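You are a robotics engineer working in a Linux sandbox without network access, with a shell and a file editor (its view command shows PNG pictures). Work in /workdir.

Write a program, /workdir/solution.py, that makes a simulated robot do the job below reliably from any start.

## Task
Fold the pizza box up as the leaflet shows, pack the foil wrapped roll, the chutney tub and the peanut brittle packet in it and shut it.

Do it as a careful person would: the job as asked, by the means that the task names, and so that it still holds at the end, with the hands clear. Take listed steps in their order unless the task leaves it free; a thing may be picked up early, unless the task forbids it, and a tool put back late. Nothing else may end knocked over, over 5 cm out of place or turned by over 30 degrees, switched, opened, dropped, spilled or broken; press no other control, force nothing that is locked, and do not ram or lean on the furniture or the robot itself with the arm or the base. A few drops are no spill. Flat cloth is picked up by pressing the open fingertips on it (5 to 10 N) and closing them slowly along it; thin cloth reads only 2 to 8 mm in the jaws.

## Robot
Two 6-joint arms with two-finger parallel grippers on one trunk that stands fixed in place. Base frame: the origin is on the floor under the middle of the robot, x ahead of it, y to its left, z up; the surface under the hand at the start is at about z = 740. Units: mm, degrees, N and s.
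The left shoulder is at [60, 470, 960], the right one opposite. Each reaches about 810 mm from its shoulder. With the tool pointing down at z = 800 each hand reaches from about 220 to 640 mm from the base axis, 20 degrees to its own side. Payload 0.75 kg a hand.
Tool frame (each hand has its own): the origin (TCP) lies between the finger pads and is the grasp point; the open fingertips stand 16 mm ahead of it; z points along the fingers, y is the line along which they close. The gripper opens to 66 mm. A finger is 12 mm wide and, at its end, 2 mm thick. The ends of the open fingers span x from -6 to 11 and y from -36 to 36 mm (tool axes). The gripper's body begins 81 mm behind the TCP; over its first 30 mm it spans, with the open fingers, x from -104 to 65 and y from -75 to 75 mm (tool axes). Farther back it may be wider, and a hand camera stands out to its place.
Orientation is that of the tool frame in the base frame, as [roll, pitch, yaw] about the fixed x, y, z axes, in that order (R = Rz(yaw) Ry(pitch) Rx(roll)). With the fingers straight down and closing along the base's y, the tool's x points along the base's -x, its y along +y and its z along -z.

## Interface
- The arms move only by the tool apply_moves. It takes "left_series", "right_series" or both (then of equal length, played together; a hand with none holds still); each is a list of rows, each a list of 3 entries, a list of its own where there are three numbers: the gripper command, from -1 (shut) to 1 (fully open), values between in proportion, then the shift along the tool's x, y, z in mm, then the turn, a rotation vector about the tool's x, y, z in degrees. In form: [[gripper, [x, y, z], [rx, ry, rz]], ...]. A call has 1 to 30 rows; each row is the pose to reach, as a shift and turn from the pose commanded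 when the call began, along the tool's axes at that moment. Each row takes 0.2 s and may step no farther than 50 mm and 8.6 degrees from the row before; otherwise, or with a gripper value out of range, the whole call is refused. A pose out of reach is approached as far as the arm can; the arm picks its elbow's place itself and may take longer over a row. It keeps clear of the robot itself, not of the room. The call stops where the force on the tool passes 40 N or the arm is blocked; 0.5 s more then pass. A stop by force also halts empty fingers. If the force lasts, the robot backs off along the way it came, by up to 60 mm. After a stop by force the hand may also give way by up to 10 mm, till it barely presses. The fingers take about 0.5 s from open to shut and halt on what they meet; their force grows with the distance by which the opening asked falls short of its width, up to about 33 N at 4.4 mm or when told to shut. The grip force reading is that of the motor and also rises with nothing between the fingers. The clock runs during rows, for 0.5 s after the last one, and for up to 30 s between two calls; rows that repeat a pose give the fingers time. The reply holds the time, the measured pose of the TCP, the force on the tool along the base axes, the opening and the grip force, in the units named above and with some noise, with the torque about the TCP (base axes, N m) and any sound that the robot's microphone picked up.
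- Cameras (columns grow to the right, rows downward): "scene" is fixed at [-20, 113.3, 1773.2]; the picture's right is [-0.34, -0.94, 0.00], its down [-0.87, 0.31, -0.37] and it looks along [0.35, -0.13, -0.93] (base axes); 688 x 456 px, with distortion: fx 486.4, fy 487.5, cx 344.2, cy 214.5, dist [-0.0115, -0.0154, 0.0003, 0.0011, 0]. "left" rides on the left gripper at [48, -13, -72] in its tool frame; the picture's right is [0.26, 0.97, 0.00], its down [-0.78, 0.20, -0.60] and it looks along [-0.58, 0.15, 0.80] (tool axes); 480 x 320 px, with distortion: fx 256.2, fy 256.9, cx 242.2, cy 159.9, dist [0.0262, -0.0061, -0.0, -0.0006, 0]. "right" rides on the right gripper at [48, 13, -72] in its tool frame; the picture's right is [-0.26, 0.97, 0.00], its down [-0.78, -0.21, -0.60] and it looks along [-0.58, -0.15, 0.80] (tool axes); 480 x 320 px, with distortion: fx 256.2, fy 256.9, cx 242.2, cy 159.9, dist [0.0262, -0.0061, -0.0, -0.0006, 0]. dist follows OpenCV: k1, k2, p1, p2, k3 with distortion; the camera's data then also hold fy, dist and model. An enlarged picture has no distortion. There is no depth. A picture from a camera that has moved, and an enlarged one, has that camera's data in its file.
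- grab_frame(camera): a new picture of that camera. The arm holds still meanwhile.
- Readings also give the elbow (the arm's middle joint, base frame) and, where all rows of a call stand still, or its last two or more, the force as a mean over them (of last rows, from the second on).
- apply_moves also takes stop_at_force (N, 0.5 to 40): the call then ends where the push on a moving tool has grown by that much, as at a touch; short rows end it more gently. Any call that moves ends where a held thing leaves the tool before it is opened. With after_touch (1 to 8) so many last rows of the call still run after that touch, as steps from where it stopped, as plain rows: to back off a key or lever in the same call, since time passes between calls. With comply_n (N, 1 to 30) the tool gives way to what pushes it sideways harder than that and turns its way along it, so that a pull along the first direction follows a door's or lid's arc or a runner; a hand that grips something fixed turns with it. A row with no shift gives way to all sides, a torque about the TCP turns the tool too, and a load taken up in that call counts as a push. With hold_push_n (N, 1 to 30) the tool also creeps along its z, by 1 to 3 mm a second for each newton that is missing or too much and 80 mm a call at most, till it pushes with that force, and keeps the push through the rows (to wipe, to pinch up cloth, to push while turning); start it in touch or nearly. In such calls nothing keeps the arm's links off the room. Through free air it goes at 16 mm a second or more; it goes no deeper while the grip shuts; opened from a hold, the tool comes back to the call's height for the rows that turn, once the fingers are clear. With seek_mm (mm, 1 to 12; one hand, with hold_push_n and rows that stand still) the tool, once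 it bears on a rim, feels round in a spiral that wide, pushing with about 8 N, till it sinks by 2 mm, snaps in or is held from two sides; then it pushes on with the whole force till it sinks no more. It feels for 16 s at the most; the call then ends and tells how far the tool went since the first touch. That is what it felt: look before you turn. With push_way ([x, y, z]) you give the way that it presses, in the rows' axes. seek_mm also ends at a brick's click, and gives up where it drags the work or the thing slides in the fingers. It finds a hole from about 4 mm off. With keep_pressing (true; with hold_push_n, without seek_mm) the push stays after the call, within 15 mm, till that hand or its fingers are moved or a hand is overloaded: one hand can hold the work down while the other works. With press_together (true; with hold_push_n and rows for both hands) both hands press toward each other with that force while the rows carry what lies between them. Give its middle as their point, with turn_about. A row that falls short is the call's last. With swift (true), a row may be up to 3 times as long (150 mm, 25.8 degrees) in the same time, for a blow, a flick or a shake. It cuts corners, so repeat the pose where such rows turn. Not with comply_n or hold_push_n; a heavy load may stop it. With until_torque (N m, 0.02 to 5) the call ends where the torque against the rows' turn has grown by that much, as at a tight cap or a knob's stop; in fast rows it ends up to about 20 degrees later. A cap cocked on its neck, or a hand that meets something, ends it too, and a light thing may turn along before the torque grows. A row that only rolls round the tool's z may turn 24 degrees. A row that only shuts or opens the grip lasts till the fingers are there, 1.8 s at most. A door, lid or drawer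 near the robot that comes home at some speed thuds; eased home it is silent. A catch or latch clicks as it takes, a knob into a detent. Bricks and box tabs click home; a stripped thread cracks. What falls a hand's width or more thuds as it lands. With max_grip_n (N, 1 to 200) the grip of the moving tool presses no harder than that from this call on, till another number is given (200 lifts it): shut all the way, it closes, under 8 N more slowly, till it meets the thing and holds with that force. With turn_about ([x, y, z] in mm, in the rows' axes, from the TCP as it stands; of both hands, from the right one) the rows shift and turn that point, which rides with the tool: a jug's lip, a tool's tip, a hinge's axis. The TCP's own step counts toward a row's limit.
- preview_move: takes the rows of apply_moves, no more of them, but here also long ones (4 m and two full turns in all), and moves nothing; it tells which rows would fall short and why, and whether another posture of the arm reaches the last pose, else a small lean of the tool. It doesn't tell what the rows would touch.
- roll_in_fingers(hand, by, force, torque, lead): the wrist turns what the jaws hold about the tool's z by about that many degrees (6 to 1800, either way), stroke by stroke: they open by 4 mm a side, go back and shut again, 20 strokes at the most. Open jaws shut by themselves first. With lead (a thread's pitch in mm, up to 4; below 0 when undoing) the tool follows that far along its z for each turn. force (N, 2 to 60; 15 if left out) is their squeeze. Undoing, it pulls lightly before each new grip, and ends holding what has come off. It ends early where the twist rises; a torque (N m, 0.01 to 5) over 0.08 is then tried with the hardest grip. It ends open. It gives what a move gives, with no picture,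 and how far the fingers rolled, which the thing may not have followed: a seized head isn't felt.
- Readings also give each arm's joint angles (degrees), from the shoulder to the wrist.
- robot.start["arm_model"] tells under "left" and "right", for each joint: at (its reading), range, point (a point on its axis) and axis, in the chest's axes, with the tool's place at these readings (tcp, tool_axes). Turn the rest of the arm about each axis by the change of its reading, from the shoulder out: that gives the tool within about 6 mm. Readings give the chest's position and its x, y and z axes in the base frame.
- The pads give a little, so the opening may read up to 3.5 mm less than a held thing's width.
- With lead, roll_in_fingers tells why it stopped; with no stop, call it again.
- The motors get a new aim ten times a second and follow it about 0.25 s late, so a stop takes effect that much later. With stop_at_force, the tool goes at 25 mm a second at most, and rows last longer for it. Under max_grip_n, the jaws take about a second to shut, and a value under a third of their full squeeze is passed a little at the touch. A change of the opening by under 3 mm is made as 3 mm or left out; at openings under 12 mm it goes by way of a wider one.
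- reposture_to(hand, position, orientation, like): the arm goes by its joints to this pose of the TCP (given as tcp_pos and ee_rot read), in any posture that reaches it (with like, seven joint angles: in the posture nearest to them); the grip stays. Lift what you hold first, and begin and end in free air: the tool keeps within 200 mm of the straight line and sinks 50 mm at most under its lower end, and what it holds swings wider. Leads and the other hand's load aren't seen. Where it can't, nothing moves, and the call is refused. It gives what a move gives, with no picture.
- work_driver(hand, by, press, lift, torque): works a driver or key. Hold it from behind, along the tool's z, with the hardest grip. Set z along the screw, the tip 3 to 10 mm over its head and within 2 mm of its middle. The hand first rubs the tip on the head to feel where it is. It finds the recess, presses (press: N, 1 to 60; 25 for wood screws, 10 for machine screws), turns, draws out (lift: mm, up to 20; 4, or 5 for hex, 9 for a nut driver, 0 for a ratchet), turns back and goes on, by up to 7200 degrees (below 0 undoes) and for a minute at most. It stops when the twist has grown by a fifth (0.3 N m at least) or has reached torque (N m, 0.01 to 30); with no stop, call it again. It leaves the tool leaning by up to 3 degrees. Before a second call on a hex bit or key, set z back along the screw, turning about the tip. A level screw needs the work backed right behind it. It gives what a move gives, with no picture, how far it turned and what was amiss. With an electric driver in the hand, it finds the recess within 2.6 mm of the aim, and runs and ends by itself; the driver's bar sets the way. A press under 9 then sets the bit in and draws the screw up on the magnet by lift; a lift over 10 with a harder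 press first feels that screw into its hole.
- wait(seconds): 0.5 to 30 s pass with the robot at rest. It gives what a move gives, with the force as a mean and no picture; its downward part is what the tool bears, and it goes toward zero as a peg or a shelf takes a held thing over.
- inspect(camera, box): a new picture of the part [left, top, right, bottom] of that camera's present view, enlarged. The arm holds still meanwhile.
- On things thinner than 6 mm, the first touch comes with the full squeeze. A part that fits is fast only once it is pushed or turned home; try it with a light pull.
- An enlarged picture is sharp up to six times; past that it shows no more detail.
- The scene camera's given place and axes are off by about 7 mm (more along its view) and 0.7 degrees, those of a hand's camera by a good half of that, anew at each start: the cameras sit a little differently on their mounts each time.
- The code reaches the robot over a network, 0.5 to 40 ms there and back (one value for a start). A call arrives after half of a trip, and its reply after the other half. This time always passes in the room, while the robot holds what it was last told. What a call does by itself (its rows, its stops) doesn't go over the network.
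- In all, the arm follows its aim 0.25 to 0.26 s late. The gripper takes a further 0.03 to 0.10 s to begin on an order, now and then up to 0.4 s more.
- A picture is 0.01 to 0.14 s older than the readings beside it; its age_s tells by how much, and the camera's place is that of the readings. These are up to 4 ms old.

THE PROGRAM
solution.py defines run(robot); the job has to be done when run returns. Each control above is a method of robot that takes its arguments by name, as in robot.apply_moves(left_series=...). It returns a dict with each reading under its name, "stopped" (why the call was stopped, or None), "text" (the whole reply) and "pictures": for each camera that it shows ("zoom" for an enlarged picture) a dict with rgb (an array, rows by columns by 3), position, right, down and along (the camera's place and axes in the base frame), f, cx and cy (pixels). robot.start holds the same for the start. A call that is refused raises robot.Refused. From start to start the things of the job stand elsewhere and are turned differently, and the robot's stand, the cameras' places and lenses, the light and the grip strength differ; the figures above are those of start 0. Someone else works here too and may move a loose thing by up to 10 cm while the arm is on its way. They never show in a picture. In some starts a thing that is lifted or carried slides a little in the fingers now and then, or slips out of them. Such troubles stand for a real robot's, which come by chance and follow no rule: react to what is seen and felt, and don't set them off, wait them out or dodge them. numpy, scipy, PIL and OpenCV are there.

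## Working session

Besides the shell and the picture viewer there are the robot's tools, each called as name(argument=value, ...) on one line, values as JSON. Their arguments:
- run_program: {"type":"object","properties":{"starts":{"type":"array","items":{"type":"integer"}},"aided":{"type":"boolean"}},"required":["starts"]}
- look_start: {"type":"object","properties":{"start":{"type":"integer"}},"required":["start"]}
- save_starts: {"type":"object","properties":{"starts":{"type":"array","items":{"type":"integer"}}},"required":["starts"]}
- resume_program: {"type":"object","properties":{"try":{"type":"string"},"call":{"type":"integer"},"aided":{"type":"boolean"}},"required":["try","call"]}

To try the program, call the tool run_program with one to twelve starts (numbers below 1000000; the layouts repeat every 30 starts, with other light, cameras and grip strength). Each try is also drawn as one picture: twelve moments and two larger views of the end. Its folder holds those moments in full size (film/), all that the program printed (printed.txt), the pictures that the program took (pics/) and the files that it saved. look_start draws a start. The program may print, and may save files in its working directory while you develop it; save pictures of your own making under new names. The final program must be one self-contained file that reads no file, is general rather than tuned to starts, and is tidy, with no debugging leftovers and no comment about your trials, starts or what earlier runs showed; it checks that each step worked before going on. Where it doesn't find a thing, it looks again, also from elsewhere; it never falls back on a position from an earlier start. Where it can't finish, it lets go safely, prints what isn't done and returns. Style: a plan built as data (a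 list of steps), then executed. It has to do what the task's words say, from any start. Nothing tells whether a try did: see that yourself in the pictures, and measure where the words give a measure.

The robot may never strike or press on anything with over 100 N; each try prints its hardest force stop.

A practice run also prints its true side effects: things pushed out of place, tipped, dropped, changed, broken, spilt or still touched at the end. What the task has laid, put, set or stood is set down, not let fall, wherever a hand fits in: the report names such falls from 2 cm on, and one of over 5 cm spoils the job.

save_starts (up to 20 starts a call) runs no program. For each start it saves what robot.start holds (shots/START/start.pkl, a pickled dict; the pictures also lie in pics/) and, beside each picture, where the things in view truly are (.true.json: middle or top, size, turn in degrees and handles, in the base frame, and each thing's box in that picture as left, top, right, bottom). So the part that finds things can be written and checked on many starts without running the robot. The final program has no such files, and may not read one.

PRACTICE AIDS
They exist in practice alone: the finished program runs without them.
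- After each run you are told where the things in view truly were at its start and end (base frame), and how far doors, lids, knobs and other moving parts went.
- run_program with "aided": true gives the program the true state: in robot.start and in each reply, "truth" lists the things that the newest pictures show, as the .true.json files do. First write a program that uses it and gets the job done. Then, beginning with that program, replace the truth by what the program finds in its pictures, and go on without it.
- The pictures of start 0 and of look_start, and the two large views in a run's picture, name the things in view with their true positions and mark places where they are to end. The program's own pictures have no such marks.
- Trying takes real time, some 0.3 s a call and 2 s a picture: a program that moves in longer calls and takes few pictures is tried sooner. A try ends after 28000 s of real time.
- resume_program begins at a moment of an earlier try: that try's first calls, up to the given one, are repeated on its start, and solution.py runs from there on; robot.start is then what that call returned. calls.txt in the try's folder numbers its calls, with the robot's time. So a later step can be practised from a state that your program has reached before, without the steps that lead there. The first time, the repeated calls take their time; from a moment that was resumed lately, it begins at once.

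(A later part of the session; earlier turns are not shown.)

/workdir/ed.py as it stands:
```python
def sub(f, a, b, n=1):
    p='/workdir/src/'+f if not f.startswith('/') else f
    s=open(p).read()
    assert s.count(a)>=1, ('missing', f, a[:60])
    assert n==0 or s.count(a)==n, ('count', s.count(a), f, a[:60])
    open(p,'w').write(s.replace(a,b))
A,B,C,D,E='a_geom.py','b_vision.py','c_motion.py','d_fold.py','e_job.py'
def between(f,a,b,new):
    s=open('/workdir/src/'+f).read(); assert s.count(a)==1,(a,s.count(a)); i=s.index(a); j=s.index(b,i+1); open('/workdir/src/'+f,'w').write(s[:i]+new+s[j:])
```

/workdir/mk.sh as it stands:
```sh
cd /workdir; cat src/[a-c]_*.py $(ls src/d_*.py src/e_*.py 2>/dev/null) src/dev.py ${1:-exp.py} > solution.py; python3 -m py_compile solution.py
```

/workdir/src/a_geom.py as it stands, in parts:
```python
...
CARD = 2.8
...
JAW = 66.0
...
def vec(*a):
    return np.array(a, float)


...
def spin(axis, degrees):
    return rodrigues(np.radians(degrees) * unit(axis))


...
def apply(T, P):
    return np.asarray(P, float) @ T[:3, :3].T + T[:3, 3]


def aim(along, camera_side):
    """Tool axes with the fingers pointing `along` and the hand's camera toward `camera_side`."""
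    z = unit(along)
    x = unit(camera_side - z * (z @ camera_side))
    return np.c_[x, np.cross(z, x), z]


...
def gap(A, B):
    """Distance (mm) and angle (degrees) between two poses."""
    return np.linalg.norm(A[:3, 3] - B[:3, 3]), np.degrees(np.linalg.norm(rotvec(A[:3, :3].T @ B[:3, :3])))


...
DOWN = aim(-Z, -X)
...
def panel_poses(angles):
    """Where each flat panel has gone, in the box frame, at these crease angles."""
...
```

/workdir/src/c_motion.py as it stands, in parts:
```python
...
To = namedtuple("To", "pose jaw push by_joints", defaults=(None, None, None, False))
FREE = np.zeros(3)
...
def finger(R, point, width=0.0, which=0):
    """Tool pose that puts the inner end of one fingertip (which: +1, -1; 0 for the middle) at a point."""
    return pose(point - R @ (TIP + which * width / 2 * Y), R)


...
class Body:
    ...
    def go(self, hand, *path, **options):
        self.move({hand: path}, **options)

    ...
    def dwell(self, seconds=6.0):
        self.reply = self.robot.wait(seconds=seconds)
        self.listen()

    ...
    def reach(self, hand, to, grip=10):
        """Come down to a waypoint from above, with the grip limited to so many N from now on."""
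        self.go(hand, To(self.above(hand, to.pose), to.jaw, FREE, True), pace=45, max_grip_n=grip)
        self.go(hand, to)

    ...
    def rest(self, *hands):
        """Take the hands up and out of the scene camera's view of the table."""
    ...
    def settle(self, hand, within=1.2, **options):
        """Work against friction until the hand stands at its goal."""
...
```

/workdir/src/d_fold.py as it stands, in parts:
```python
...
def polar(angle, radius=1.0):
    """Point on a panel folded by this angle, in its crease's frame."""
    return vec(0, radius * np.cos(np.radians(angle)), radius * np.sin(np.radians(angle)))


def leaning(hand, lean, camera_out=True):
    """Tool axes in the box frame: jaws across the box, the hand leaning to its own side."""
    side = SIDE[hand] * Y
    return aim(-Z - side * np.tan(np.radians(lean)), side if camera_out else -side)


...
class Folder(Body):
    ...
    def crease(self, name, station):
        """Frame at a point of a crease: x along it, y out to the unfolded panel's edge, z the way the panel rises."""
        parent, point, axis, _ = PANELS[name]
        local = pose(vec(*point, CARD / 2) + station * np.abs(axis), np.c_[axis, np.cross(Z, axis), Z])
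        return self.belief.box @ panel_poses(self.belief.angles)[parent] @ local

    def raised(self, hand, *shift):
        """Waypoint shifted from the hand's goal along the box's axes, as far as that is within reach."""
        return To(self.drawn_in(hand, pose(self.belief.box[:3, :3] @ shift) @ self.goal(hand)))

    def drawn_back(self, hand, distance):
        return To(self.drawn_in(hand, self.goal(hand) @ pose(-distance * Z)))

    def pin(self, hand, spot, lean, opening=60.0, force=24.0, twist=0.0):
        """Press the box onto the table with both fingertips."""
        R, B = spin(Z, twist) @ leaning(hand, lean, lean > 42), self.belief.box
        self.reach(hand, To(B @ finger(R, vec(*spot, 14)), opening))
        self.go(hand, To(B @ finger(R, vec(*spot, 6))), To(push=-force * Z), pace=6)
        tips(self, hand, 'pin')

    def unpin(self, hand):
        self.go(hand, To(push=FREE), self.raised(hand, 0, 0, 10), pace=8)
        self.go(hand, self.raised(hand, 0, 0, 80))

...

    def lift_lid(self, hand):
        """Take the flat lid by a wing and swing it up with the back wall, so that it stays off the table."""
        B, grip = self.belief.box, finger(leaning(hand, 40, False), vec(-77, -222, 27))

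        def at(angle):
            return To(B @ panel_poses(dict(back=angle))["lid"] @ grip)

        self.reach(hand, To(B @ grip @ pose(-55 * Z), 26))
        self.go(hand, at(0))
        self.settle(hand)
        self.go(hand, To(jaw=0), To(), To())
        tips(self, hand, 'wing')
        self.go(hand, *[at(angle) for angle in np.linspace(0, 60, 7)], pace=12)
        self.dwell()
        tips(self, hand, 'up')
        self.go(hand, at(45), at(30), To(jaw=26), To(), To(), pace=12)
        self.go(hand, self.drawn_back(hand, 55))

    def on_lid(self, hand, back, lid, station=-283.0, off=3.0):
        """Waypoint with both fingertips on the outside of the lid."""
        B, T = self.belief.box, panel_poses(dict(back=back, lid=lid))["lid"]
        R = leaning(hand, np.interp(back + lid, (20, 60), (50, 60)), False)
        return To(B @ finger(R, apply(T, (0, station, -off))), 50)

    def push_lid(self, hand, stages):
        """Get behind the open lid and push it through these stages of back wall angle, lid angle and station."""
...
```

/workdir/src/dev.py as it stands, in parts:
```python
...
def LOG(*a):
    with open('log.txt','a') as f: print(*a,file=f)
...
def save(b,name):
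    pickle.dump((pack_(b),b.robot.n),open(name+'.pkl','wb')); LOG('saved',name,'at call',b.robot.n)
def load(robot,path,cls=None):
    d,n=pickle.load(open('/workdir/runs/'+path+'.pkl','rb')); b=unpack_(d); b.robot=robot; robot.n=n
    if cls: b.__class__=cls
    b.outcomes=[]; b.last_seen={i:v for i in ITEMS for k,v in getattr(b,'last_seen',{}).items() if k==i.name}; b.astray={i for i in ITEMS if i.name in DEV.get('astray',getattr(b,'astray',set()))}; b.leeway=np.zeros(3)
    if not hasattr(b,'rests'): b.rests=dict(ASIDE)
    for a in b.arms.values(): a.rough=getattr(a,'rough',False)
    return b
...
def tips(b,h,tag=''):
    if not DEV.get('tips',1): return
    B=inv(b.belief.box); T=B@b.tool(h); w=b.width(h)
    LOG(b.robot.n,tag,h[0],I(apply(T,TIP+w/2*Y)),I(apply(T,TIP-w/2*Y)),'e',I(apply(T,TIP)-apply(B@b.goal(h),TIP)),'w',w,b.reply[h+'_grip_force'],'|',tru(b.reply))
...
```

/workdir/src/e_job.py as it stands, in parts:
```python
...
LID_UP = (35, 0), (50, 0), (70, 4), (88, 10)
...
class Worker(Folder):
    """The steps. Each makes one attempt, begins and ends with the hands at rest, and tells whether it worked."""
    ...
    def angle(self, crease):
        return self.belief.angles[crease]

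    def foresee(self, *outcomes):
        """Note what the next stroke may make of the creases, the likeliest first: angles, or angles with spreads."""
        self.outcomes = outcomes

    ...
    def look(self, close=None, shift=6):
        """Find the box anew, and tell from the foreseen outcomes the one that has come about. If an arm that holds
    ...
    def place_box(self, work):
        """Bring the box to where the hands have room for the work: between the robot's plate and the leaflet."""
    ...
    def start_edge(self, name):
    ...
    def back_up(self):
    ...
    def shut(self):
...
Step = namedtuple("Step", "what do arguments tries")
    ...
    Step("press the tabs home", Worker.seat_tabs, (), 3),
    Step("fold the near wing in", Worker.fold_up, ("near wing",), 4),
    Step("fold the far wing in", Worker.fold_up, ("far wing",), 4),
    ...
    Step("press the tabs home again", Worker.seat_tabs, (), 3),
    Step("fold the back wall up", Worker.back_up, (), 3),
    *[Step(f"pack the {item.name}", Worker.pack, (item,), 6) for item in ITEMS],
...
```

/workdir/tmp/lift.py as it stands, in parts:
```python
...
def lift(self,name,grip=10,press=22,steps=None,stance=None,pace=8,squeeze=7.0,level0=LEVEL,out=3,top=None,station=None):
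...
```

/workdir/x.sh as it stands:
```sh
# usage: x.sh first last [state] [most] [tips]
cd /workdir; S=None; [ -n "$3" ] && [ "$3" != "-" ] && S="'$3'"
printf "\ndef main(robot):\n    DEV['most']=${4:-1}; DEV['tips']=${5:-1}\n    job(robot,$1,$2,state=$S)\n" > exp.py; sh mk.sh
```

```bash
cd /workdir && awk '/^== 17.1/,/^== 22.1/' runs/132_start186/log.txt | cut -c1-170; grep -n "def back_up" -A24 src/e_job.py; grep -n "def loosen_front" -A16 src/d_fold.py;  grep -n "def pin" -A12 src/d_fold.py
```

```text
== 17.1 fold the near wing in (call 474, 1038s)
481 grip 51.6 r -121,-243,-1 -74,-242,1 e -4,-2,-1 w 46.4 10.6 | 374,63,742 0 t0 
482 18 45.9 r -117,-242,16 -74,-241,1 e -6,-2,-1 w 45.4 13.0 | 376,64,742 0 t0 nw=24 
489 look 98/95 384,64,-1 e1,-1,0 nw=7
495 grip 51.0 r -118,-241,-1 -68,-241,1 e 1,-1,-2 w 50.4 12.0 | 383,65,742 -1 t0 nw=7 
496 30 48.1 r -109,-240,24 -70,-240,2 e -1,0,-2 w 44.9 8.5 | 383,66,742 -1 t0 nw=44 
503 look 99/96 391,66,-1 e2,-1,-0 nw=21
506 pin l -9,-189,3 36,-190,3 e -2,0,-3 w 44.5 0.0 | 389,67,741 -1 t0 nw=20 
507 look 98 391,66,-1 e2,-1,-0 ns=90/90 fs=90/90 nbe=85/84 fbe=85/81 nw=21/20
512 start r -116,-250,4 -51,-250,9 e 0,2,0 w 65.9 1.0 | 
514 over r -52,-247,15 -15,-246,17 e -3,6,0 w 36.3 2.1 | 390,68,741 -1 t0 nw=158 
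524 look 98/94 87/81 86/81 98/80 392,66,-1 e2,-1,-0 nw=94
== 18.1 fold the far wing in (call 524, 1155s)
533 grip 51.6 r 76,-240,1 121,-240,-2 e 5,0,-1 w 44.9 12.3 | 391,66,742 -1 t0 nw=93 
534 18 45.9 r 70,-243,2 110,-244,15 e 0,-3,-2 w 42.6 8.6 | 389,66,742 -2 t0 fw=22 
541 look 98/94 387,65,-2 e1,-1,-0 fw=5
550 grip 51.2 r 68,-243,1 117,-243,-1 e -1,-3,-2 w 48.7 10.5 | 386,65,742 -2 t0 fw=8 
551 27 46.9 r 68,-245,2 105,-246,20 e -2,-5,-2 w 41.2 3.9 | 384,65,742 -4 t0 fw=34 
558 look 99/94 384,64,-4 e1,-1,-1 fw=12
561 pin l -40,-191,4 4,-191,4 e -3,-1,-2 w 44.5 0.1 | 383,65,742 -3 t0 fw=13 
562 look 98 384,64,-4 e1,-1,-1 fw=12/13 nw=94/93
567 start r 53,-252,7 118,-251,2 e 0,1,-1 w 65.9 1.6 | 382,65,742 -3 t0 
569 over r 15,-254,16 51,-254,14 e 3,-2,0 w 35.5 1.3 | 384,64,742 -4 t0 fw=158 
579 look 98/95 88/77 88/76 88/76 386,63,-5 e2,-1,-1 fw=94
== 19.1 fold the flap in (call 579, 1272s)
588 grip 52.0 r 1,-300,1 0,-347,-2 e 0,-6,-2 w 46.8 11.8 | 384,61,742 -4 t0 fw=93 
589 18 46.3 r 3,-296,1 2,-339,15 e 2,-5,-2 w 45.6 13.3 | 384,64,742 -4 t0 flap=24 
596 look 98/99 385,70,-4 e2,-1,-1 flap=9/8
604 grip 51.1 r -1,-294,1 -2,-342,-1 e -2,-2,-2 w 48.1 11.8 | 383,71,742 -3 t0 flap=8 
605 32 45.3 r -1,-299,2 -1,-333,24 e -1,-6,-2 w 40.7 7.6 | flap=45 
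612 look 98/97 385,77,-3 e1,-1,0 flap=22/21
615 pin l -23,-185,4 20,-185,4 e -2,0,-2 w 43.5 0.1 | 384,78,741 -3 t0 top=92 flap=21 
616 look 98 385,77,-3 e1,-1,0 fw=94/93
622 start r 1,-278,45 1,-331,8 e 1,2,1 w 64.0 0.9 | 384,78,742 -3 t0 flap=27 
624 over r 3,-263,53 2,-293,32 e 3,0,0 w 36.5 0.8 | flap=103 
634 look 97/99 93/99 93/99 97/99 386,77,-3 e2,-1,0 flap=59/59
== 20.1 press the tabs home again (call 634, 1394s)
638 18 l 30,84,52 -34,84,53 e -2,0,-1 w 64.5 0.1 | 384,78,741 -3 t0 
639 23 l 30,83,53 -34,83,53 e -2,0,-1 w 64.3 0.1 | 
640 28 l 30,83,53 -34,83,53 e -2,0,-1 w 64.3 0.1 | 
641 33 l 31,83,52 -34,83,52 e -2,-1,-2 w 64.5 0.0 | 
642 pressed l 31,83,52 -34,83,52 e -2,-1,-2 w 64.5 0.1 | 
646 look 97 386,76,-3 e2,-2,0
== 21.1 fold the back wall up (call 646, 1422s)
654 look 98 372,43,0 e2,0,0 top=90/90
657 pin l -31,13,2 29,13,2 e -1,3,-4 w 60.1 0.6 | 370,44,741 0 t0 top=90 inner=89 
658 look 96 372,43,0 e2,-1,0 inner=90/89
663 wing r -75,-221,27 -77,-221,27 e 1,1,0 w 2.3 11.1 | nw=90 flap=59 
665 up r -76,-133,128 -79,-133,128 e 0,-1,-3 w 2.3 11.7 | top=88 inner=91 lid=6 nbe=87 
670 look 99 46 372,43,0 e2,-1,0 top=90/88 inner=90/91 back=17/19 nbe=85/86 fbe=86/85
674 pushed r 25,-73,196 -25,-73,196 e 0,0,-1 w 49.8 0.0 | lid=9 
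682 look 97 97 372,43,-0 e2,0,-0 back=38
== 22.1 pack the foil wrapped roll (call 682, 1521s)
501:    def back_up(self):
502-        self.place_box("lid")
503-        self.pin("left", (0, 10), 20)
504-        self.look(shift=3)
505-        if self.angle("back") < 12:
506-            self.foresee(dict(back=18, lid=(-1, 2)), dict(back=(0, 1), lid=(0, 1)))
507-            self.lift_lid("right")
508-            self.rest("right")
509-            self.look(shift=3)
510-        if self.angle("back") >= 12:
511-            self.foresee(dict(back=42, lid=(0, 4)), dict(back=self.angle("back")))
512-            self.push_lid("right", LID_UP)
513-            self.dwell()
514-            self.go("right", *[self.on_lid("right", back, 2) for back in (70, 50, 38)], pace=14)
515-            self.go("right", self.on_lid("right", 38, 2, -350), self.raised("right", 0, -90, 90))
516-            self.rest("right")
517-        self.unpin("left")
518-        self.rest("left")
519-        self.look(shift=3)
520-        return self.angle("back") > 30
521-
522-    def shut(self):
523-        self.place_box("lid")
524-        self.hold_rim("left")
525-        self.look(shift=3)
212:    def loosen_front(self, hand):
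213-        """Lift the front wall by the raised edge of its inner wall, so that it stays off the table."""
214-        def at(y, z):
215-            return self.across_front((y, z), 30)
216-
217-        def bent(front, inner):
218-            return at(*apply(panel_poses(dict(front=front, top=10, inner=inner))["inner"], (0, 184, 0))[1:])
219-
220-        self.reach(hand, at(202, 14))
221-        self.settle(hand)
222-        self.go(hand, at(202, 5), at(181, 5), at(178, 20), bent(15, 30), bent(30, 42), bent(42, 46), pace=6)
223-        self.dwell()
224-        tips(self, hand, 'lifted')
225-        self.go(hand, bent(25, 35), bent(10, 22), at(205, 35), pace=10)
226-
227-    def curl_inner(self, hand):
228-        """Fold the inner wall far over the front wall, which the other hand holds down."""
61:    def pin(self, hand, spot, lean, opening=60.0, force=24.0, twist=0.0):
62-        """Press the box onto the table with both fingertips."""
63-        R, B = spin(Z, twist) @ leaning(hand, lean, lean > 42), self.belief.box
64-        self.reach(hand, To(B @ finger(R, vec(*spot, 14)), opening))
65-        self.go(hand, To(B @ finger(R, vec(*spot, 6))), To(push=-force * Z), pace=6)
66-        tips(self, hand, 'pin')
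67-
68-    def unpin(self, hand):
69-        self.go(hand, To(push=FREE), self.raised(hand, 0, 0, 10), pace=8)
70-        self.go(hand, self.raised(hand, 0, 0, 80))
71-
72-    def drag(self, hand, target):
73-        """Slide the box over the table under the fingertips. It follows their turn only while it slides, so they
```

```bash
cd /workdir && cat > exp.py <<'E'
def under_flap(w,hand):
    B=w.belief.box; flap=w.angle('flap')
    def at(y,z,push=FREE,tilt=45):
        return To(B@finger(spin(X,tilt)@DOWN,vec(0,y,z),JAW,-1),JAW,push)
    def lifted(back,station,lid=0):
        T=panel_poses(dict(back=back,lid=lid,flap=flap))['flap' if station<-300 else 'lid']
        return at(*apply(T,(0,station,-1))[1:])
    w.reach(hand,at(-356,12)); w.settle(hand); tips(w,hand,'beside')
    w.go(hand,at(-356,3),at(-354,2,-4*Z),at(-328,2,-4*Z),pace=5); tips(w,hand,'under')
    for b,s,l in((5,-326,0),(12,-322,0),(22,-310,0),(35,-290,0),(50,-283,0),(70,-283,4),(88,-283,10)):
        w.go(hand,lifted(b,s,l),pace=8); tips(w,hand,f'{b}')
    w.dwell(); tips(w,hand,'dwelt')
    w.go(hand,lifted(70,-283,2),lifted(50,-283,2),lifted(38,-283,2),pace=14); tips(w,hand,'back')
    w.go(hand,lifted(30,-283,2),pace=14); tips(w,hand,'back')
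    w.go(hand,w.drawn_back(hand,90)); tips(w,hand,'out')

def main(robot):
    DEV['most']=4; DEV['tips']=1
    w=load(robot,'132_start186/s17',Worker)
    for n in('near wing','far wing','flap'): LOG(n,w.start_edge(n))
    w.place_box('lid'); w.pin('left',(0,10),20); w.look(shift=3)
    save(w,'started')
    under_flap(w,'right')
    w.foresee(dict(back=42,lid=(0,4)),dict(back=(0,1)))
    w.rest('right'); w.look(shift=3); save(w,'up')
    B=w.belief.box
    def on(back): return To(B@finger(leaning('right',10,False),apply(panel_poses(dict(back=back))['lid'],(0,-215,CARD+3))),44)
    w.reach('right',on(w.angle('back')+12))
    for b in(30,20,10,0): w.go('right',on(b),pace=8); tips(w,'right',f'down{b}')
    w.go('right',To(push=-15*Z),pace=6); tips(w,'right','flat'); w.dwell(10); tips(w,'right','dwelt')
    w.go('right',To(push=FREE),on(0),pace=8)
    for b in(5,10,15,20,30,45): w.go('right',on(b),pace=8); tips(w,'right',f'up{b}')
    w.foresee(dict(back=17,lid=(0,3)),dict(back=5),dict(back=28))
    w.rest('right'); w.unpin('left'); w.rest('left'); w.look(shift=3); w.dwell(20); w.look(shift=3); save(w,'laid')
    w.pin('left',(15,-190),40,44); w.look(shift=3); w.dwell(6); tips(w,'left'); w.unpin('left'); w.rest('left'); w.look(shift=3)
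E
sh mk.sh
```

```text
(no output)
```

resume_program(try="132_start186", call=474, aided=true)

```text
start 186: the program ran to its end; ended at 1374 s after 159 calls; force stops 0; side effects: none; picture: runs/138_start186/film.png
truly, at the start (base frame, mm): pizza box middle [445.0, -153.0, 741.0], turned 171.0 degrees; foil wrapped roll middle [532.0, 95.0, 752.0], turned 56.0 degrees; pizza box inside top [445.0, -154.0, 743.0], turned 171.0 degrees; chutney tub middle [352.0, 74.0, 752.0], turned -47.0 degrees; peanut brittle packet middle [390.0, 207.0, 749.0], turned -50.0 degrees; pizza box right side middle [339.0, -137.0, 741.0], turned to -0.0 degrees (shut 90.0, open 0.0); pizza box right front ear middle [356.0, -25.0, 741.0], turned to -0.0 degrees (shut 90.0, open 0.0); pizza box right back ear middle [322.0, -247.0, 741.0], turned to 0.0 degrees (shut 90.0, open 0.0); pizza box front wall middle [462.0, -42.0, 741.0], turned to -0.0 degrees (shut 90.0, open 0.0); pizza box back wall middle [428.0, -264.0, 741.0], turned to -0.0 degrees (shut 90.0, open 0.0); pizza box wall top middle [466.0, -13.0, 741.0], turned to -0.0 degrees (shut 90.0, open 0.0); pizza box inner wall middle [471.0, 15.0, 741.0], turned to -0.0 degrees (shut 90.0, open 0.0); pizza box left side middle [551.0, -169.0, 741.0], turned to -0.0 degrees (shut 90.0, open 0.0); pizza box right lid wing middle [316.0, -358.0, 741.0], turned to 0.0 degrees (shut 90.0, open 0.0); pizza box left front ear middle [568.0, -58.0, 741.0], turned to -0.0 degrees (shut 90.0, open 0.0); pizza box left back ear middle [534.0, -279.0, 741.0], turned to 0.0 degrees (shut 90.0, open 0.0)
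truly, at the end (base frame, mm): pizza box middle [370.0, 48.0, 741.0], turned -180.0 degrees; foil wrapped roll middle [537.0, 209.0, 752.0], turned 0.0 degrees; pizza box inside top [370.0, 46.0, 743.0], turned -180.0 degrees; chutney tub middle [284.0, 216.0, 752.0], turned -46.0 degrees; peanut brittle packet middle [392.0, 226.0, 749.0], turned -90.0 degrees; pizza box lid flap middle [371.0, -271.0, 767.0], turned to 21.2 degrees (shut 90.0, open 0.0); pizza box wall top middle [370.0, 131.0, 793.0], turned to 89.9 degrees (shut 90.0, open 0.0); pizza box right front ear middle [317.0, 131.0, 767.0], turned to 89.6 degrees (shut 90.0, open 0.0); pizza box front wall middle [370.0, 135.0, 767.0], turned to 89.4 degrees (shut 90.0, open 0.0); pizza box inner wall middle [370.0, 127.0, 767.0], turned to 89.3 degrees (shut 90.0, open 0.0)
truly, parts that move: pizza box right side turns from 90 (shut) to 0 (open) degrees: -0 at the start, -0 to 139.1 on the way, 89.5 at the end; pizza box right front ear turns from 90 (shut) to 0 (open) degrees: -0 at the start, -9.2 to 142.9 on the way, 89.6 at the end; pizza box right back ear turns from 90 (shut) to 0 (open) degrees: 0 at the start, -9.2 to 147.7 on the way, 83.6 at the end; pizza box front wall turns from 90 (shut) to 0 (open) degrees: -0 at the start, -0.2 to 90.7 on the way, 89.4 at the end; pizza box back wall turns from 90 (shut) to 0 (open) degrees: -0 at the start, -1.2 to 19.6 on the way, 1.4 at the end; pizza box wall top turns from 90 (shut) to 0 (open) degrees: -0 at the start, -0.5 to 93.9 on the way, 89.9 at the end; pizza box inner wall turns from 90 (shut) to 0 (open) degrees: -0 at the start, -0 to 143.3 on the way, 89.3 at the end; pizza box left side turns from 90 (shut) to 0 (open) degrees: -0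 at the start, -0 to 141.2 on the way, 89.2 at the end
```

```bash
cd /workdir && awk '/saved started/,0' runs/138_start186/log.txt | cut -c1-170; grep -E "^(near|far|flap)|look" runs/138_start186/log.txt | head -14
```

```text
saved started at call 582
586 beside r 0,-309,58 0,-356,12 e 0,0,-1 w 65.9 0.0 | 369,45,741 0 t0 flap=21 
587 under r -3,-283,48 -3,-330,2 e -3,-2,0 w 65.9 0.1 | 
588 5 r -3,-279,75 -3,-325,29 e -3,-2,-1 w 65.9 0.1 | lid=3 
589 12 r -1,-270,101 -1,-317,55 e -1,-2,-1 w 65.9 0.0 | lid=6 
590 22 r -1,-251,132 -1,-298,86 e -1,-4,-1 w 65.9 0.0 | lid=11 flap=23 
591 35 r 1,-214,162 0,-261,115 e 1,-7,-1 w 65.9 0.1 | 369,46,741 0 t0 lid=24 
592 50 r 1,-172,198 0,-219,151 e 0,-4,1 w 65.9 0.1 | lid=46 
593 70 r 0,-103,235 0,-149,188 e 0,-3,0 w 65.9 0.1 | lid=63 
594 88 r 1,-28,243 1,-75,196 e 1,-4,0 w 65.9 0.1 | back=20 
595 dwelt r 2,-27,243 1,-74,197 e 2,-3,0 w 65.9 0.1 | back=18 
596 back r -2,-195,172 -2,-242,126 e -2,-2,1 w 65.9 0.0 | lid=48 
597 back r 1,-215,150 0,-261,103 e 0,-6,1 w 65.9 0.0 | 370,46,741 1 t0 lid=40 
598 out r -2,-273,213 -3,-320,166 e -3,-1,0 w 65.9 0.1 | back=2 flap=21 
600 look 67 60 49 33 371,43,-0 e1,-3,-1 back=24/2 lid=15/39
saved up at call 600
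604 down30 r 22,-197,68 -22,-197,68 e 0,-2,-1 w 44.9 0.0 | 
605 down20 r 21,-206,50 -24,-206,50 e -1,0,0 w 44.9 0.1 | lid=30 
606 down10 r 22,-213,28 -23,-213,28 e -1,-1,0 w 44.9 0.0 | lid=17 
607 down0 r 22,-215,6 -23,-215,6 e 0,0,0 w 44.9 0.1 | lid=2 
608 flat r 20,-217,2 -25,-217,3 e -3,-2,-3 w 45.1 0.0 | lid=-0 
609 dwelt r 20,-217,2 -25,-218,2 e -3,-2,-4 w 45.1 0.6 | 
611 up5 r 22,-215,14 -23,-216,15 e 0,-1,-3 w 44.9 0.0 | lid=4 
612 up10 r 22,-214,26 -23,-214,27 e 0,-1,-2 w 44.9 0.1 | 
613 up15 r 22,-211,37 -23,-211,38 e -1,-1,-1 w 44.9 0.0 | 
614 up20 r 21,-208,48 -24,-208,49 e -1,-2,-1 w 44.9 0.1 | 
615 up30 r 21,-197,68 -24,-197,68 e -1,-1,-2 w 44.9 0.0 | 
616 up45 r 22,-177,93 -23,-177,93 e 0,-2,-2 w 44.9 0.0 | 
622 look 95 89 53 371,44,-0 e1,-2,-0 back=3 lid=2
624 look 96 371,44,0 e1,-2,0
saved laid at call 624
627 pin l -9,-191,4 36,-191,4 e -2,-1,-2 w 44.5 0.2 | 370,48,744 0 t1 lid=0 
628 look 71 372,42,-1 e2,-6,-1 lid=2/0 fw=17/15 nw=21/20
629  l -6,-189,4 38,-188,4 e -2,-1,-2 w 44.5 0.1 | 
633 look 95 371,46,-0 e1,-2,-0
END sim 1373.9 real 159 cpu 6
489 look 98/96 386,65,-1 e1,-1,0 ns=90 fs=90 front=90/90 top=90/93 inner=90/87 nfe=90/90 ffe=90 nbe=85 fbe=85 nw=8
504 look 98/96 391,66,-1 e1,-1,0 nw=21
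near wing True
520 look 98/96 98/96 389,66,-3 e2,-1,-1 fw=7
537 look 98/95 98/95 387,67,-5 e1,-1,-1 fw=17
far wing True
553 look 99/99 387,75,-4 e1,-2,0 ffe=90/90 flap=9/7
568 look 99/99 387,82,-4 e1,-2,-1 flap=22/21
flap True
578 look 98 371,44,-0 e1,-1,-0 top=90/90
582 look 98 371,44,-0 e1,-1,-0 ns=90/90 fs=90/90 inner=90/89 nbe=86/84 fbe=85/81
600 look 67 60 49 33 371,43,-0 e1,-3,-1 back=24/2 lid=15/39
622 look 95 89 53 371,44,-0 e1,-2,-0 back=3 lid=2
624 look 96 371,44,0 e1,-2,0
```

```bash
cd /workdir
cat > exp.py <<'E'
def by_flap(w,hand):
    B=w.belief.box
    def at(y,z,push=FREE):
        return To(B@finger(spin(X,45)@DOWN,vec(0,y,z),JAW,-1),JAW,push)
    def held(back,flap,jaw=0,pull=5.0):
        T=B@panel_poses(dict(back=back,flap=flap))['flap']
        return To(T@finger(aim(Y,-X),vec(0,-324,0),jaw,-1),jaw,pull*(B[:3,:3]@(polar(back)*(1,-1,1))))
    LOG(gap(at(-317,17).pose,held(0,45,JAW).pose))
    w.reach(hand,at(-356,12),20); w.settle(hand); tips(w,hand,'beside')
    w.go(hand,at(-356,3),at(-354,2,-4*Z),at(-328,2,-4*Z),pace=5); tips(w,hand,'under')
    w.go(hand,held(8,37,JAW,0),pace=6); tips(w,hand,'up')
    w.go(hand,held(8,37,8,0),To(),pace=6); tips(w,hand,'narrow')
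    w.go(hand,held(8,37,0,0),To(),To()); tips(w,hand,'shut')
    for b,f in((8,37),(20,33),(35,30),(50,30),(60,30)):
        w.go(hand,held(b,f),pace=10); tips(w,hand,f'{b}')
    w.dwell(); tips(w,hand,'dwelt')
    w.go(hand,held(45,25,pull=3),held(25,25,pull=0),pace=12); tips(w,hand,'back')
    w.go(hand,To(jaw=26),To(),To()); w.go(hand,w.drawn_back(hand,55)); tips(w,hand,'out')

def main(robot):
    DEV['most']=4; DEV['tips']=1
    w=load(robot,'138_start186/started',Worker)
    by_flap(w,'right')
    w.foresee(dict(back=18,lid=(0,3)),dict(back=(0,1)))
    w.rest('right'); w.look(shift=3); save(w,'lifted')
    w.foresee(dict(back=42, lid=(0, 4)), dict(back=w.angle("back")))
    w.push_lid("right", LID_UP); w.dwell(); tips(w,'right','pushed')
    w.go("right", *[w.on_lid("right", back, 2) for back in (70, 50, 38)], pace=14)
    w.go("right", w.on_lid("right", 38, 2, -350), w.raised("right", 0, -90, 90))
    w.rest('right'); w.look(shift=3); save(w,'up')
    B=w.belief.box
    def on(back): return To(B@finger(leaning('right',10,False),apply(panel_poses(dict(back=back))['lid'],(0,-165,CARD+3))),44)
    w.reach('right',on(w.angle('back')+15))
    for b in(30,20,10,0): w.go('right',on(b),pace=8); tips(w,'right',f'down{b}')
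    w.go('right',To(push=-15*Z),pace=6); tips(w,'right','flat'); w.dwell(10); tips(w,'right','dwelt')
    w.go('right',To(push=FREE),on(0),pace=8)
    for b in(10,20,30,45): w.go('right',on(b),pace=8); tips(w,'right',f'up{b}')
    w.foresee(dict(back=(4,4),lid=(0,3)),dict(back=17))
    w.rest('right'); w.unpin('left'); w.rest('left'); w.look(shift=3); w.dwell(20); w.look(shift=3); save(w,'laid')
    w.pin('left',(15,-190),40,44); w.look(shift=3); w.dwell(6); tips(w,'left'); w.unpin('left'); w.rest('left'); w.look(shift=3)
E
sh mk.sh
```

```text
(no output)
```

resume_program(try="138_start186", call=582, aided=true)

```text
start 186: the program ran to its end; ended at 1403 s after 60 calls; force stops 0; side effects: none; picture: runs/139_start186/film.png
truly, at the start (base frame, mm): pizza box middle [445.0, -153.0, 741.0], turned 171.0 degrees; foil wrapped roll middle [532.0, 95.0, 752.0], turned 56.0 degrees; pizza box inside top [445.0, -154.0, 743.0], turned 171.0 degrees; chutney tub middle [352.0, 74.0, 752.0], turned -47.0 degrees; peanut brittle packet middle [390.0, 207.0, 749.0], turned -50.0 degrees; pizza box right side middle [339.0, -137.0, 741.0], turned to -0.0 degrees (shut 90.0, open 0.0); pizza box right front ear middle [356.0, -25.0, 741.0], turned to -0.0 degrees (shut 90.0, open 0.0); pizza box right back ear middle [322.0, -247.0, 741.0], turned to 0.0 degrees (shut 90.0, open 0.0); pizza box front wall middle [462.0, -42.0, 741.0], turned to -0.0 degrees (shut 90.0, open 0.0); pizza box back wall middle [428.0, -264.0, 741.0], turned to -0.0 degrees (shut 90.0, open 0.0); pizza box wall top middle [466.0, -13.0, 741.0], turned to -0.0 degrees (shut 90.0, open 0.0); pizza box inner wall middle [471.0, 15.0, 741.0], turned to -0.0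 degrees (shut 90.0, open 0.0); pizza box left side middle [551.0, -169.0, 741.0], turned to -0.0 degrees (shut 90.0, open 0.0); pizza box right lid wing middle [316.0, -358.0, 741.0], turned to 0.0 degrees (shut 90.0, open 0.0); pizza box left front ear middle [568.0, -58.0, 741.0], turned to -0.0 degrees (shut 90.0, open 0.0); pizza box left back ear middle [534.0, -279.0, 741.0], turned to 0.0 degrees (shut 90.0, open 0.0)
truly, at the end (base frame, mm): pizza box middle [368.0, 46.0, 741.0], turned -180.0 degrees; foil wrapped roll middle [537.0, 209.0, 752.0], turned 0.0 degrees; pizza box inside top [368.0, 44.0, 743.0], turned -180.0 degrees; chutney tub middle [284.0, 216.0, 752.0], turned -46.0 degrees; peanut brittle packet middle [392.0, 226.0, 749.0], turned -90.0 degrees; pizza box lid flap middle [369.0, -274.0, 749.0], turned to 21.1 degrees (shut 90.0, open 0.0); pizza box wall top middle [368.0, 129.0, 793.0], turned to 89.2 degrees (shut 90.0, open 0.0); pizza box front wall middle [368.0, 133.0, 767.0], turned to 89.4 degrees (shut 90.0, open 0.0)
truly, parts that move: pizza box right side turns from 90 (shut) to 0 (open) degrees: -0 at the start, -0 to 89.7 on the way, 89.1 at the end; pizza box right front ear turns from 90 (shut) to 0 (open) degrees: -0 at the start, -0 to -0 on the way, -0 at the end; pizza box right back ear turns from 90 (shut) to 0 (open) degrees: 0 at the start, 0 to 89.5 on the way, 86.1 at the end; pizza box front wall turns from 90 (shut) to 0 (open) degrees: -0 at the start, -0 to 89.5 on the way, 89.4 at the end; pizza box back wall turns from 90 (shut) to 0 (open) degrees: -0 at the start, -0.1 to 88.2 on the way, 0.8 at the end; pizza box wall top turns from 90 (shut) to 0 (open) degrees: -0 at the start, -0 to 92.6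 on the way, 89.2 at the end; pizza box inner wall turns from 90 (shut) to 0 (open) degrees: -0 at the start, -0 to 90 on the way, 90 at the end; pizza box left side turns from 90 (shut) to 0 (open) degrees: -0 at the start, -0 to 89.7 on the way, 89.1 at the end
```

```bash
cd /workdir && cut -c1-170 runs/139_start186/log.txt
```

```text
(np.float64(1.03317482404445), np.float64(9.268816461468466e-15))
587 beside r 0,-310,60 0,-357,13 e 0,-1,1 w 65.9 0.0 | 369,45,741 0 t0 ns=90 fs=90 front=89 top=90 inner=89 nbe=84 fbe=81 fw=16 flap=21 
588 under r -4,-282,48 -5,-329,1 e -5,-1,-1 w 65.9 0.1 | nw=20 
589 up r -4,-271,94 -4,-318,47 e -4,-2,0 w 65.9 0.1 | back=6 lid=6 flap=24 
590 narrow r -4,-307,57 -4,-320,44 e -4,-1,0 w 18.5 0.3 | 
591 shut r -5,-313,49 -5,-314,48 e -5,3,1 w 1.9 32.9 | flap=33 
592 8 r -4,-313,48 -4,-314,47 e -4,2,1 w 2.1 20.2 | 
593 20 r -5,-299,93 -5,-301,92 e -5,3,0 w 2.1 20.2 | back=14 lid=9 flap=29 
594 35 r -6,-270,142 -6,-272,141 e -6,2,-3 w 2.1 19.9 | back=25 lid=12 flap=26 
595 50 r -6,-227,186 -6,-229,186 e -6,2,-3 w 2.1 20.6 | 369,45,742 0 t0 back=43 lid=10 nbe=86 fbe=86 
596 60 r -6,-194,208 -6,-196,208 e -6,0,-3 w 2.1 20.9 | back=52 
597 dwelt r -6,-193,208 -6,-195,208 e -6,1,-2 w 2.1 20.1 | 
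598 back r -5,-293,111 -5,-294,109 e -5,3,1 w 2.1 20.4 | 369,45,741 0 t0 back=25 lid=1 flap=23 
600 out r -1,-321,159 -2,-341,142 e -2,1,-1 w 26.0 0.0 | back=21 flap=21 
602 look 97 43 370,44,-0 e1,-1,-0 ns=90/89 fs=90/89 front=90/89 top=90/90 inner=90/90 back=21/21 nfe=90 ffe=90 nbe=86/86 fbe=85/85 fw=17/16 nw=21/20 flap=22
saved lifted at call 602
606 pushed r 26,-74,195 -25,-74,195 e 0,-1,-2 w 51.0 0.0 | back=88 lid=9 nbe=90 fbe=90 
607 pushed r 27,-73,196 -24,-73,196 e 1,-1,-1 w 51.0 0.0 | 369,46,741 0 t0 
611 look 98 98 97 97 370,44,-0 e2,-2,-0 back=39/38
saved up at call 611
615 down30 r 20,-152,43 -25,-152,43 e -2,1,-2 w 44.9 0.1 | 368,46,741 0 t0 back=30 lid=-1 nbe=86 fbe=85 
616 down20 r 21,-158,32 -24,-159,32 e -2,0,0 w 44.9 0.1 | back=22 
617 down10 r 21,-163,18 -24,-163,18 e -2,0,-1 w 44.9 0.1 | back=12 
618 down0 r 21,-165,5 -24,-165,5 e -1,0,-1 w 44.9 0.0 | back=3 
619 flat r 20,-167,2 -25,-167,2 e -3,-2,-3 w 45.1 0.6 | back=0 
620 dwelt r 20,-167,2 -25,-167,2 e -3,-2,-4 w 44.9 0.3 | 
622 up10 r 23,-164,18 -22,-164,18 e 0,-1,-1 w 44.9 0.0 | 
623 up20 r 22,-161,30 -23,-161,30 e -1,-2,-2 w 44.9 0.1 | 
624 up30 r 21,-154,43 -24,-154,43 e -2,-2,-2 w 44.9 0.0 | 
625 up45 r 22,-140,58 -23,-140,58 e -1,-1,-2 w 44.9 0.0 | 
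631 look 98 98 370,44,-0 e1,-2,-0 back=1 flap=22/21
633 look 99 370,44,-0 e1,-2,-0
saved laid at call 633
636 pin l -10,-191,3 35,-191,3 e -3,-1,-3 w 44.5 0.0 | 368,46,743 0 t1 
637 look 99 370,44,-0 e2,-2,-0 back=1/1
638  l -10,-191,3 35,-192,3 e -3,-1,-3 w 44.5 0.1 | 
642 look 99 370,44,-0 e2,-2,-0
END sim 1403.0 real 86 cpu 3
```

```bash
cd /workdir && grep -n "def lift_lid" -A20 src/d_fold.py && PYTHONPATH=. python3 - <<'E'
from ed import *
sub(D,'''        """Frame at a point of a crease: x along it, y out to the unfolded panel's edge, z the way the panel rises."""
''','''        """Frame at a point of a crease: x along it, y out to the unfolded panel's edge, z the way the panel rises.
        The lid is taken as pressed flat."""
''')
sub(D,'''        return self.belief.box @ panel_poses(self.belief.angles)[parent] @ local''',
'''        return self.belief.box @ panel_poses(dict(self.belief.angles, back=0, lid=0))[parent] @ local''')
sub(D,'''    def lift_lid(self, hand):
        """Take the flat lid by a wing and swing it up with the back wall, so that it stays off the table."""
''','''    def lift_by_flap(self, hand):
        """Wedge a finger under the flap's raised edge, pinch the flap and swing the flat lid up with the back wall,
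        so that it stays off the table. A pull outward keeps the lid's own crease straight."""
        B = self.belief.box

        def wedge(y, z, push=FREE):
            return To(B @ finger(spin(X, 45) @ DOWN, vec(0, y, z), JAW, -1), JAW, push)

        def at(back, flap, jaw=0.0, pull=0.0):
            poses = panel_poses(dict(back=back, flap=flap))
            grip = finger(aim(Y, -X), vec(0, -322, 0), jaw, -1)
            return To(B @ poses["flap"] @ grip, jaw, -pull * (B @ poses["lid"])[:3, 1])

        self.reach(hand, wedge(-356, 12), 20)
        self.settle(hand)
        self.go(hand, wedge(-356, 3), wedge(-354, 2, -4 * Z), wedge(-328, 2, -4 * Z), pace=5)
        tips(self, hand, 'under')
        self.go(hand, at(8, 37, JAW), at(8, 37, 8), To(), pace=6)
        self.go(hand, at(8, 37), To(), To())
        tips(self, hand, 'flap')
        self.go(hand, at(8, 37, pull=7), *[at(back, 32, pull=7) for back in range(20, 61, 10)], pace=10)
        self.dwell()
        tips(self, hand, 'up')
        self.go(hand, at(45, 28, pull=3), at(25, 25), To(jaw=26), To(), To(), pace=12)
        self.go(hand, self.drawn_back(hand, 55))

    def lay_lid(self, hand):
        """Press the raised lid back onto the table, close to the back wall."""
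        def at(share):
            angles = {name: share * self.belief.angles[name] for name in ("back", "lid")}
            point = apply(panel_poses(angles)["lid"], (0, -165, CARD + 3))
            return To(self.belief.box @ finger(leaning(hand, 10, False), point), 44)

        self.reach(hand, at(1.4))
        self.go(hand, *map(at, np.linspace(1, 0, 5)), To(push=-15 * Z), pace=7)
        self.dwell(10)
        tips(self, hand, 'flat')
        self.unpin(hand)

    def lift_by_wing(self, hand):
        """Take the flat lid by a folded wing and swing it up with the back wall, so that it stays off the table."""
''')
between(E,'    def back_up(self):','    def shut(self):','''    def back_up(self, berth, lift):
        """Lift the lid off the table, then push the back wall upright and let its crease set."""
        if self.angle("back") < 12 and not self.start_edge("flap"):
            return False
        self.place_box(berth)
        self.pin("left", (0, 10), 20)
        self.look(shift=3)
        if self.angle("back") < 12:
            self.foresee(dict(back=19, lid=(-1, 2)), dict(back=(0, 1), lid=(0, 1)), dict(back=(4, 3), lid=25))
            if self.angle("back") + self.angle("lid") > 10:
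                self.lay_lid("right")
            lift(self, "right")
            self.rest("right")
            self.look(shift=3)
        if self.angle("back") >= 12:
            self.foresee(dict(back=42, lid=(0, 4)), dict(back=self.angle("back")))
            self.push_lid("right", LID_UP)
            self.dwell()
            tips(self, "right", 'pushed')
            self.go("right", *[self.on_lid("right", back, 2) for back in (70, 50, 38)], pace=14)
            self.go("right", self.on_lid("right", 38, 2, -350), self.raised("right", 0, -90, 90))
            self.rest("right")
        self.unpin("left")
        self.rest("left")
        self.look(shift=3)
        return self.angle("back") > 30

    def lid_back(self):
        """The wings and the flap can only be folded against the table."""
        self.pin("left", (0, 10), 20)
        self.look(shift=3)
        self.foresee(dict(back=(1, 2), lid=(0, 2)), dict(back=15), dict(back=self.angle("back")))
        self.lay_lid("right")
        self.rest("right")
        self.unpin("left")
        self.rest("left")
        self.look(shift=3)
        return self.angle("back") + self.angle("lid") < 5

''')
sub(E,'''    Step("fold the near wing in", Worker.fold_up''','''    Step("fold the back wall up", Worker.back_up, ("flap", Worker.lift_by_flap), 4),
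    Step("lay the lid back on the table", Worker.lid_back, (), 3),
    Step("fold the near wing in", Worker.fold_up''')
sub(E,'''    Step("fold the back wall up", Worker.back_up, (), 3),''','''    Step("raise the back wall again", Worker.back_up, ("lid", Worker.lift_by_wing), 3),''')
E
diff bak/src137/e_job.py src/e_job.py; sh x.sh 17 28 132_start186/s17 9 1
```

```text
357:    def lift_lid(self, hand):
358-        """Take the flat lid by a wing and swing it up with the back wall, so that it stays off the table."""
359-        B, grip = self.belief.box, finger(leaning(hand, 40, False), vec(-77, -222, 27))
360-
361-        def at(angle):
362-            return To(B @ panel_poses(dict(back=angle))["lid"] @ grip)
363-
364-        self.reach(hand, To(B @ grip @ pose(-55 * Z), 26))
365-        self.go(hand, at(0))
366-        self.settle(hand)
367-        self.go(hand, To(jaw=0), To(), To())
368-        tips(self, hand, 'wing')
369-        self.go(hand, *[at(angle) for angle in np.linspace(0, 60, 7)], pace=12)
370-        self.dwell()
371-        tips(self, hand, 'up')
372-        self.go(hand, at(45), at(30), To(jaw=26), To(), To(), pace=12)
373-        self.go(hand, self.drawn_back(hand, 55))
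374-
375-    def on_lid(self, hand, back, lid, station=-283.0, off=3.0):
376-        """Waypoint with both fingertips on the outside of the lid."""
377-        B, T = self.belief.box, panel_poses(dict(back=back, lid=lid))["lid"]
501,502c501,505
<     def back_up(self):
<         self.place_box("lid")
---
>     def back_up(self, berth, lift):
>         """Lift the lid off the table, then push the back wall upright and let its crease set."""
>         if self.angle("back") < 12 and not self.start_edge("flap"):
>             return False
>         self.place_box(berth)
506,507c509,512
<             self.foresee(dict(back=18, lid=(-1, 2)), dict(back=(0, 1), lid=(0, 1)))
<             self.lift_lid("right")
---
>             self.foresee(dict(back=19, lid=(-1, 2)), dict(back=(0, 1), lid=(0, 1)), dict(back=(4, 3), lid=25))
>             if self.angle("back") + self.angle("lid") > 10:
>                 self.lay_lid("right")
>             lift(self, "right")
513a519
>             tips(self, "right", 'pushed')
521a528,539
>     def lid_back(self):
>         """The wings and the flap can only be folded against the table."""
>         self.pin("left", (0, 10), 20)
>         self.look(shift=3)
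>         self.foresee(dict(back=(1, 2), lid=(0, 2)), dict(back=15), dict(back=self.angle("back")))
>         self.lay_lid("right")
>         self.rest("right")
>         self.unpin("left")
>         self.rest("left")
>         self.look(shift=3)
>         return self.angle("back") + self.angle("lid") < 5
> 
592a611,612
>     Step("fold the back wall up", Worker.back_up, ("flap", Worker.lift_by_flap), 4),
>     Step("lay the lid back on the table", Worker.lid_back, (), 3),
597c617
<     Step("fold the back wall up", Worker.back_up, (), 3),
---
>     Step("raise the back wall again", Worker.back_up, ("lid", Worker.lift_by_wing), 3),
```

resume_program(try="132_start186", call=474, aided=true)

```text
start 186: the program ran to its end; ended at 1777 s after 313 calls; force stops 0; side effects: none; picture: runs/140_start186/film.png
truly, at the start (base frame, mm): pizza box middle [445.0, -153.0, 741.0], turned 171.0 degrees; foil wrapped roll middle [532.0, 95.0, 752.0], turned 56.0 degrees; pizza box inside top [445.0, -154.0, 743.0], turned 171.0 degrees; chutney tub middle [352.0, 74.0, 752.0], turned -47.0 degrees; peanut brittle packet middle [390.0, 207.0, 749.0], turned -50.0 degrees; pizza box right side middle [339.0, -137.0, 741.0], turned to -0.0 degrees (shut 90.0, open 0.0); pizza box right front ear middle [356.0, -25.0, 741.0], turned to -0.0 degrees (shut 90.0, open 0.0); pizza box right back ear middle [322.0, -247.0, 741.0], turned to 0.0 degrees (shut 90.0, open 0.0); pizza box front wall middle [462.0, -42.0, 741.0], turned to -0.0 degrees (shut 90.0, open 0.0); pizza box back wall middle [428.0, -264.0, 741.0], turned to -0.0 degrees (shut 90.0, open 0.0); pizza box wall top middle [466.0, -13.0, 741.0], turned to -0.0 degrees (shut 90.0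, open 0.0); pizza box inner wall middle [471.0, 15.0, 741.0], turned to -0.0 degrees (shut 90.0, open 0.0); pizza box left side middle [551.0, -169.0, 741.0], turned to -0.0 degrees (shut 90.0, open 0.0); pizza box right lid wing middle [316.0, -358.0, 741.0], turned to 0.0 degrees (shut 90.0, open 0.0); pizza box left front ear middle [568.0, -58.0, 741.0], turned to -0.0 degrees (shut 90.0, open 0.0); pizza box left back ear middle [534.0, -279.0, 741.0], turned to 0.0 degrees (shut 90.0, open 0.0)
truly, at the end (base frame, mm): pizza box middle [372.0, 44.0, 741.0], turned -180.0 degrees; foil wrapped roll middle [537.0, 209.0, 752.0], turned 0.0 degrees; pizza box inside top [372.0, 43.0, 743.0], turned -180.0 degrees; chutney tub middle [284.0, 216.0, 752.0], turned -46.0 degrees; peanut brittle packet middle [392.0, 226.0, 749.0], turned -90.0 degrees; pizza box lid flap middle [373.0, -266.0, 774.0], turned to 57.7 degrees (shut 90.0, open 0.0); pizza box wall top middle [371.0, 128.0, 793.0], turned to 89.7 degrees (shut 90.0, open 0.0); pizza box front wall middle [371.0, 131.0, 767.0], turned to 89.4 degrees (shut 90.0, open 0.0); pizza box right lid wing middle [295.0, -177.0, 771.0], turned to 89.3 degrees (shut 90.0, open 0.0)
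truly, parts that move: pizza box right side turns from 90 (shut) to 0 (open) degrees: -0 at the start, -0 to 89.7 on the way, 89.5 at the end; pizza box right front ear turns from 90 (shut) to 0 (open) degrees: -0 at the start, -0 to 90.8 on the way, 89.6 at the end; pizza box right back ear turns from 90 (shut) to 0 (open) degrees: 0 at the start, 0 to 89.5 on the way, 86.1 at the end; pizza box front wall turns from 90 (shut) to 0 (open) degrees: -0 at the start, -0 to 90.5 on the way, 89.4 at the end; pizza box back wall turns from 90 (shut) to 0 (open) degrees: -0 at the start, -0 to 88.5 on the way, 4.8 at the end; pizza box wall top turns from 90 (shut) to 0 (open) degrees: -0 at the start, -0 to 93.7 on the way, 89.7 at the end; pizza box inner wall turns from 90 (shut) to 0 (open) degrees: -0 at the start, -0 to 92.2 on the way, 89.5 at the end; pizza box left side turns from 90 (shut) to 0 (open) degrees: -0 at the start, -0 to 89.7 on the way, 89.4 at the end
FAILED raise the back wall again
```

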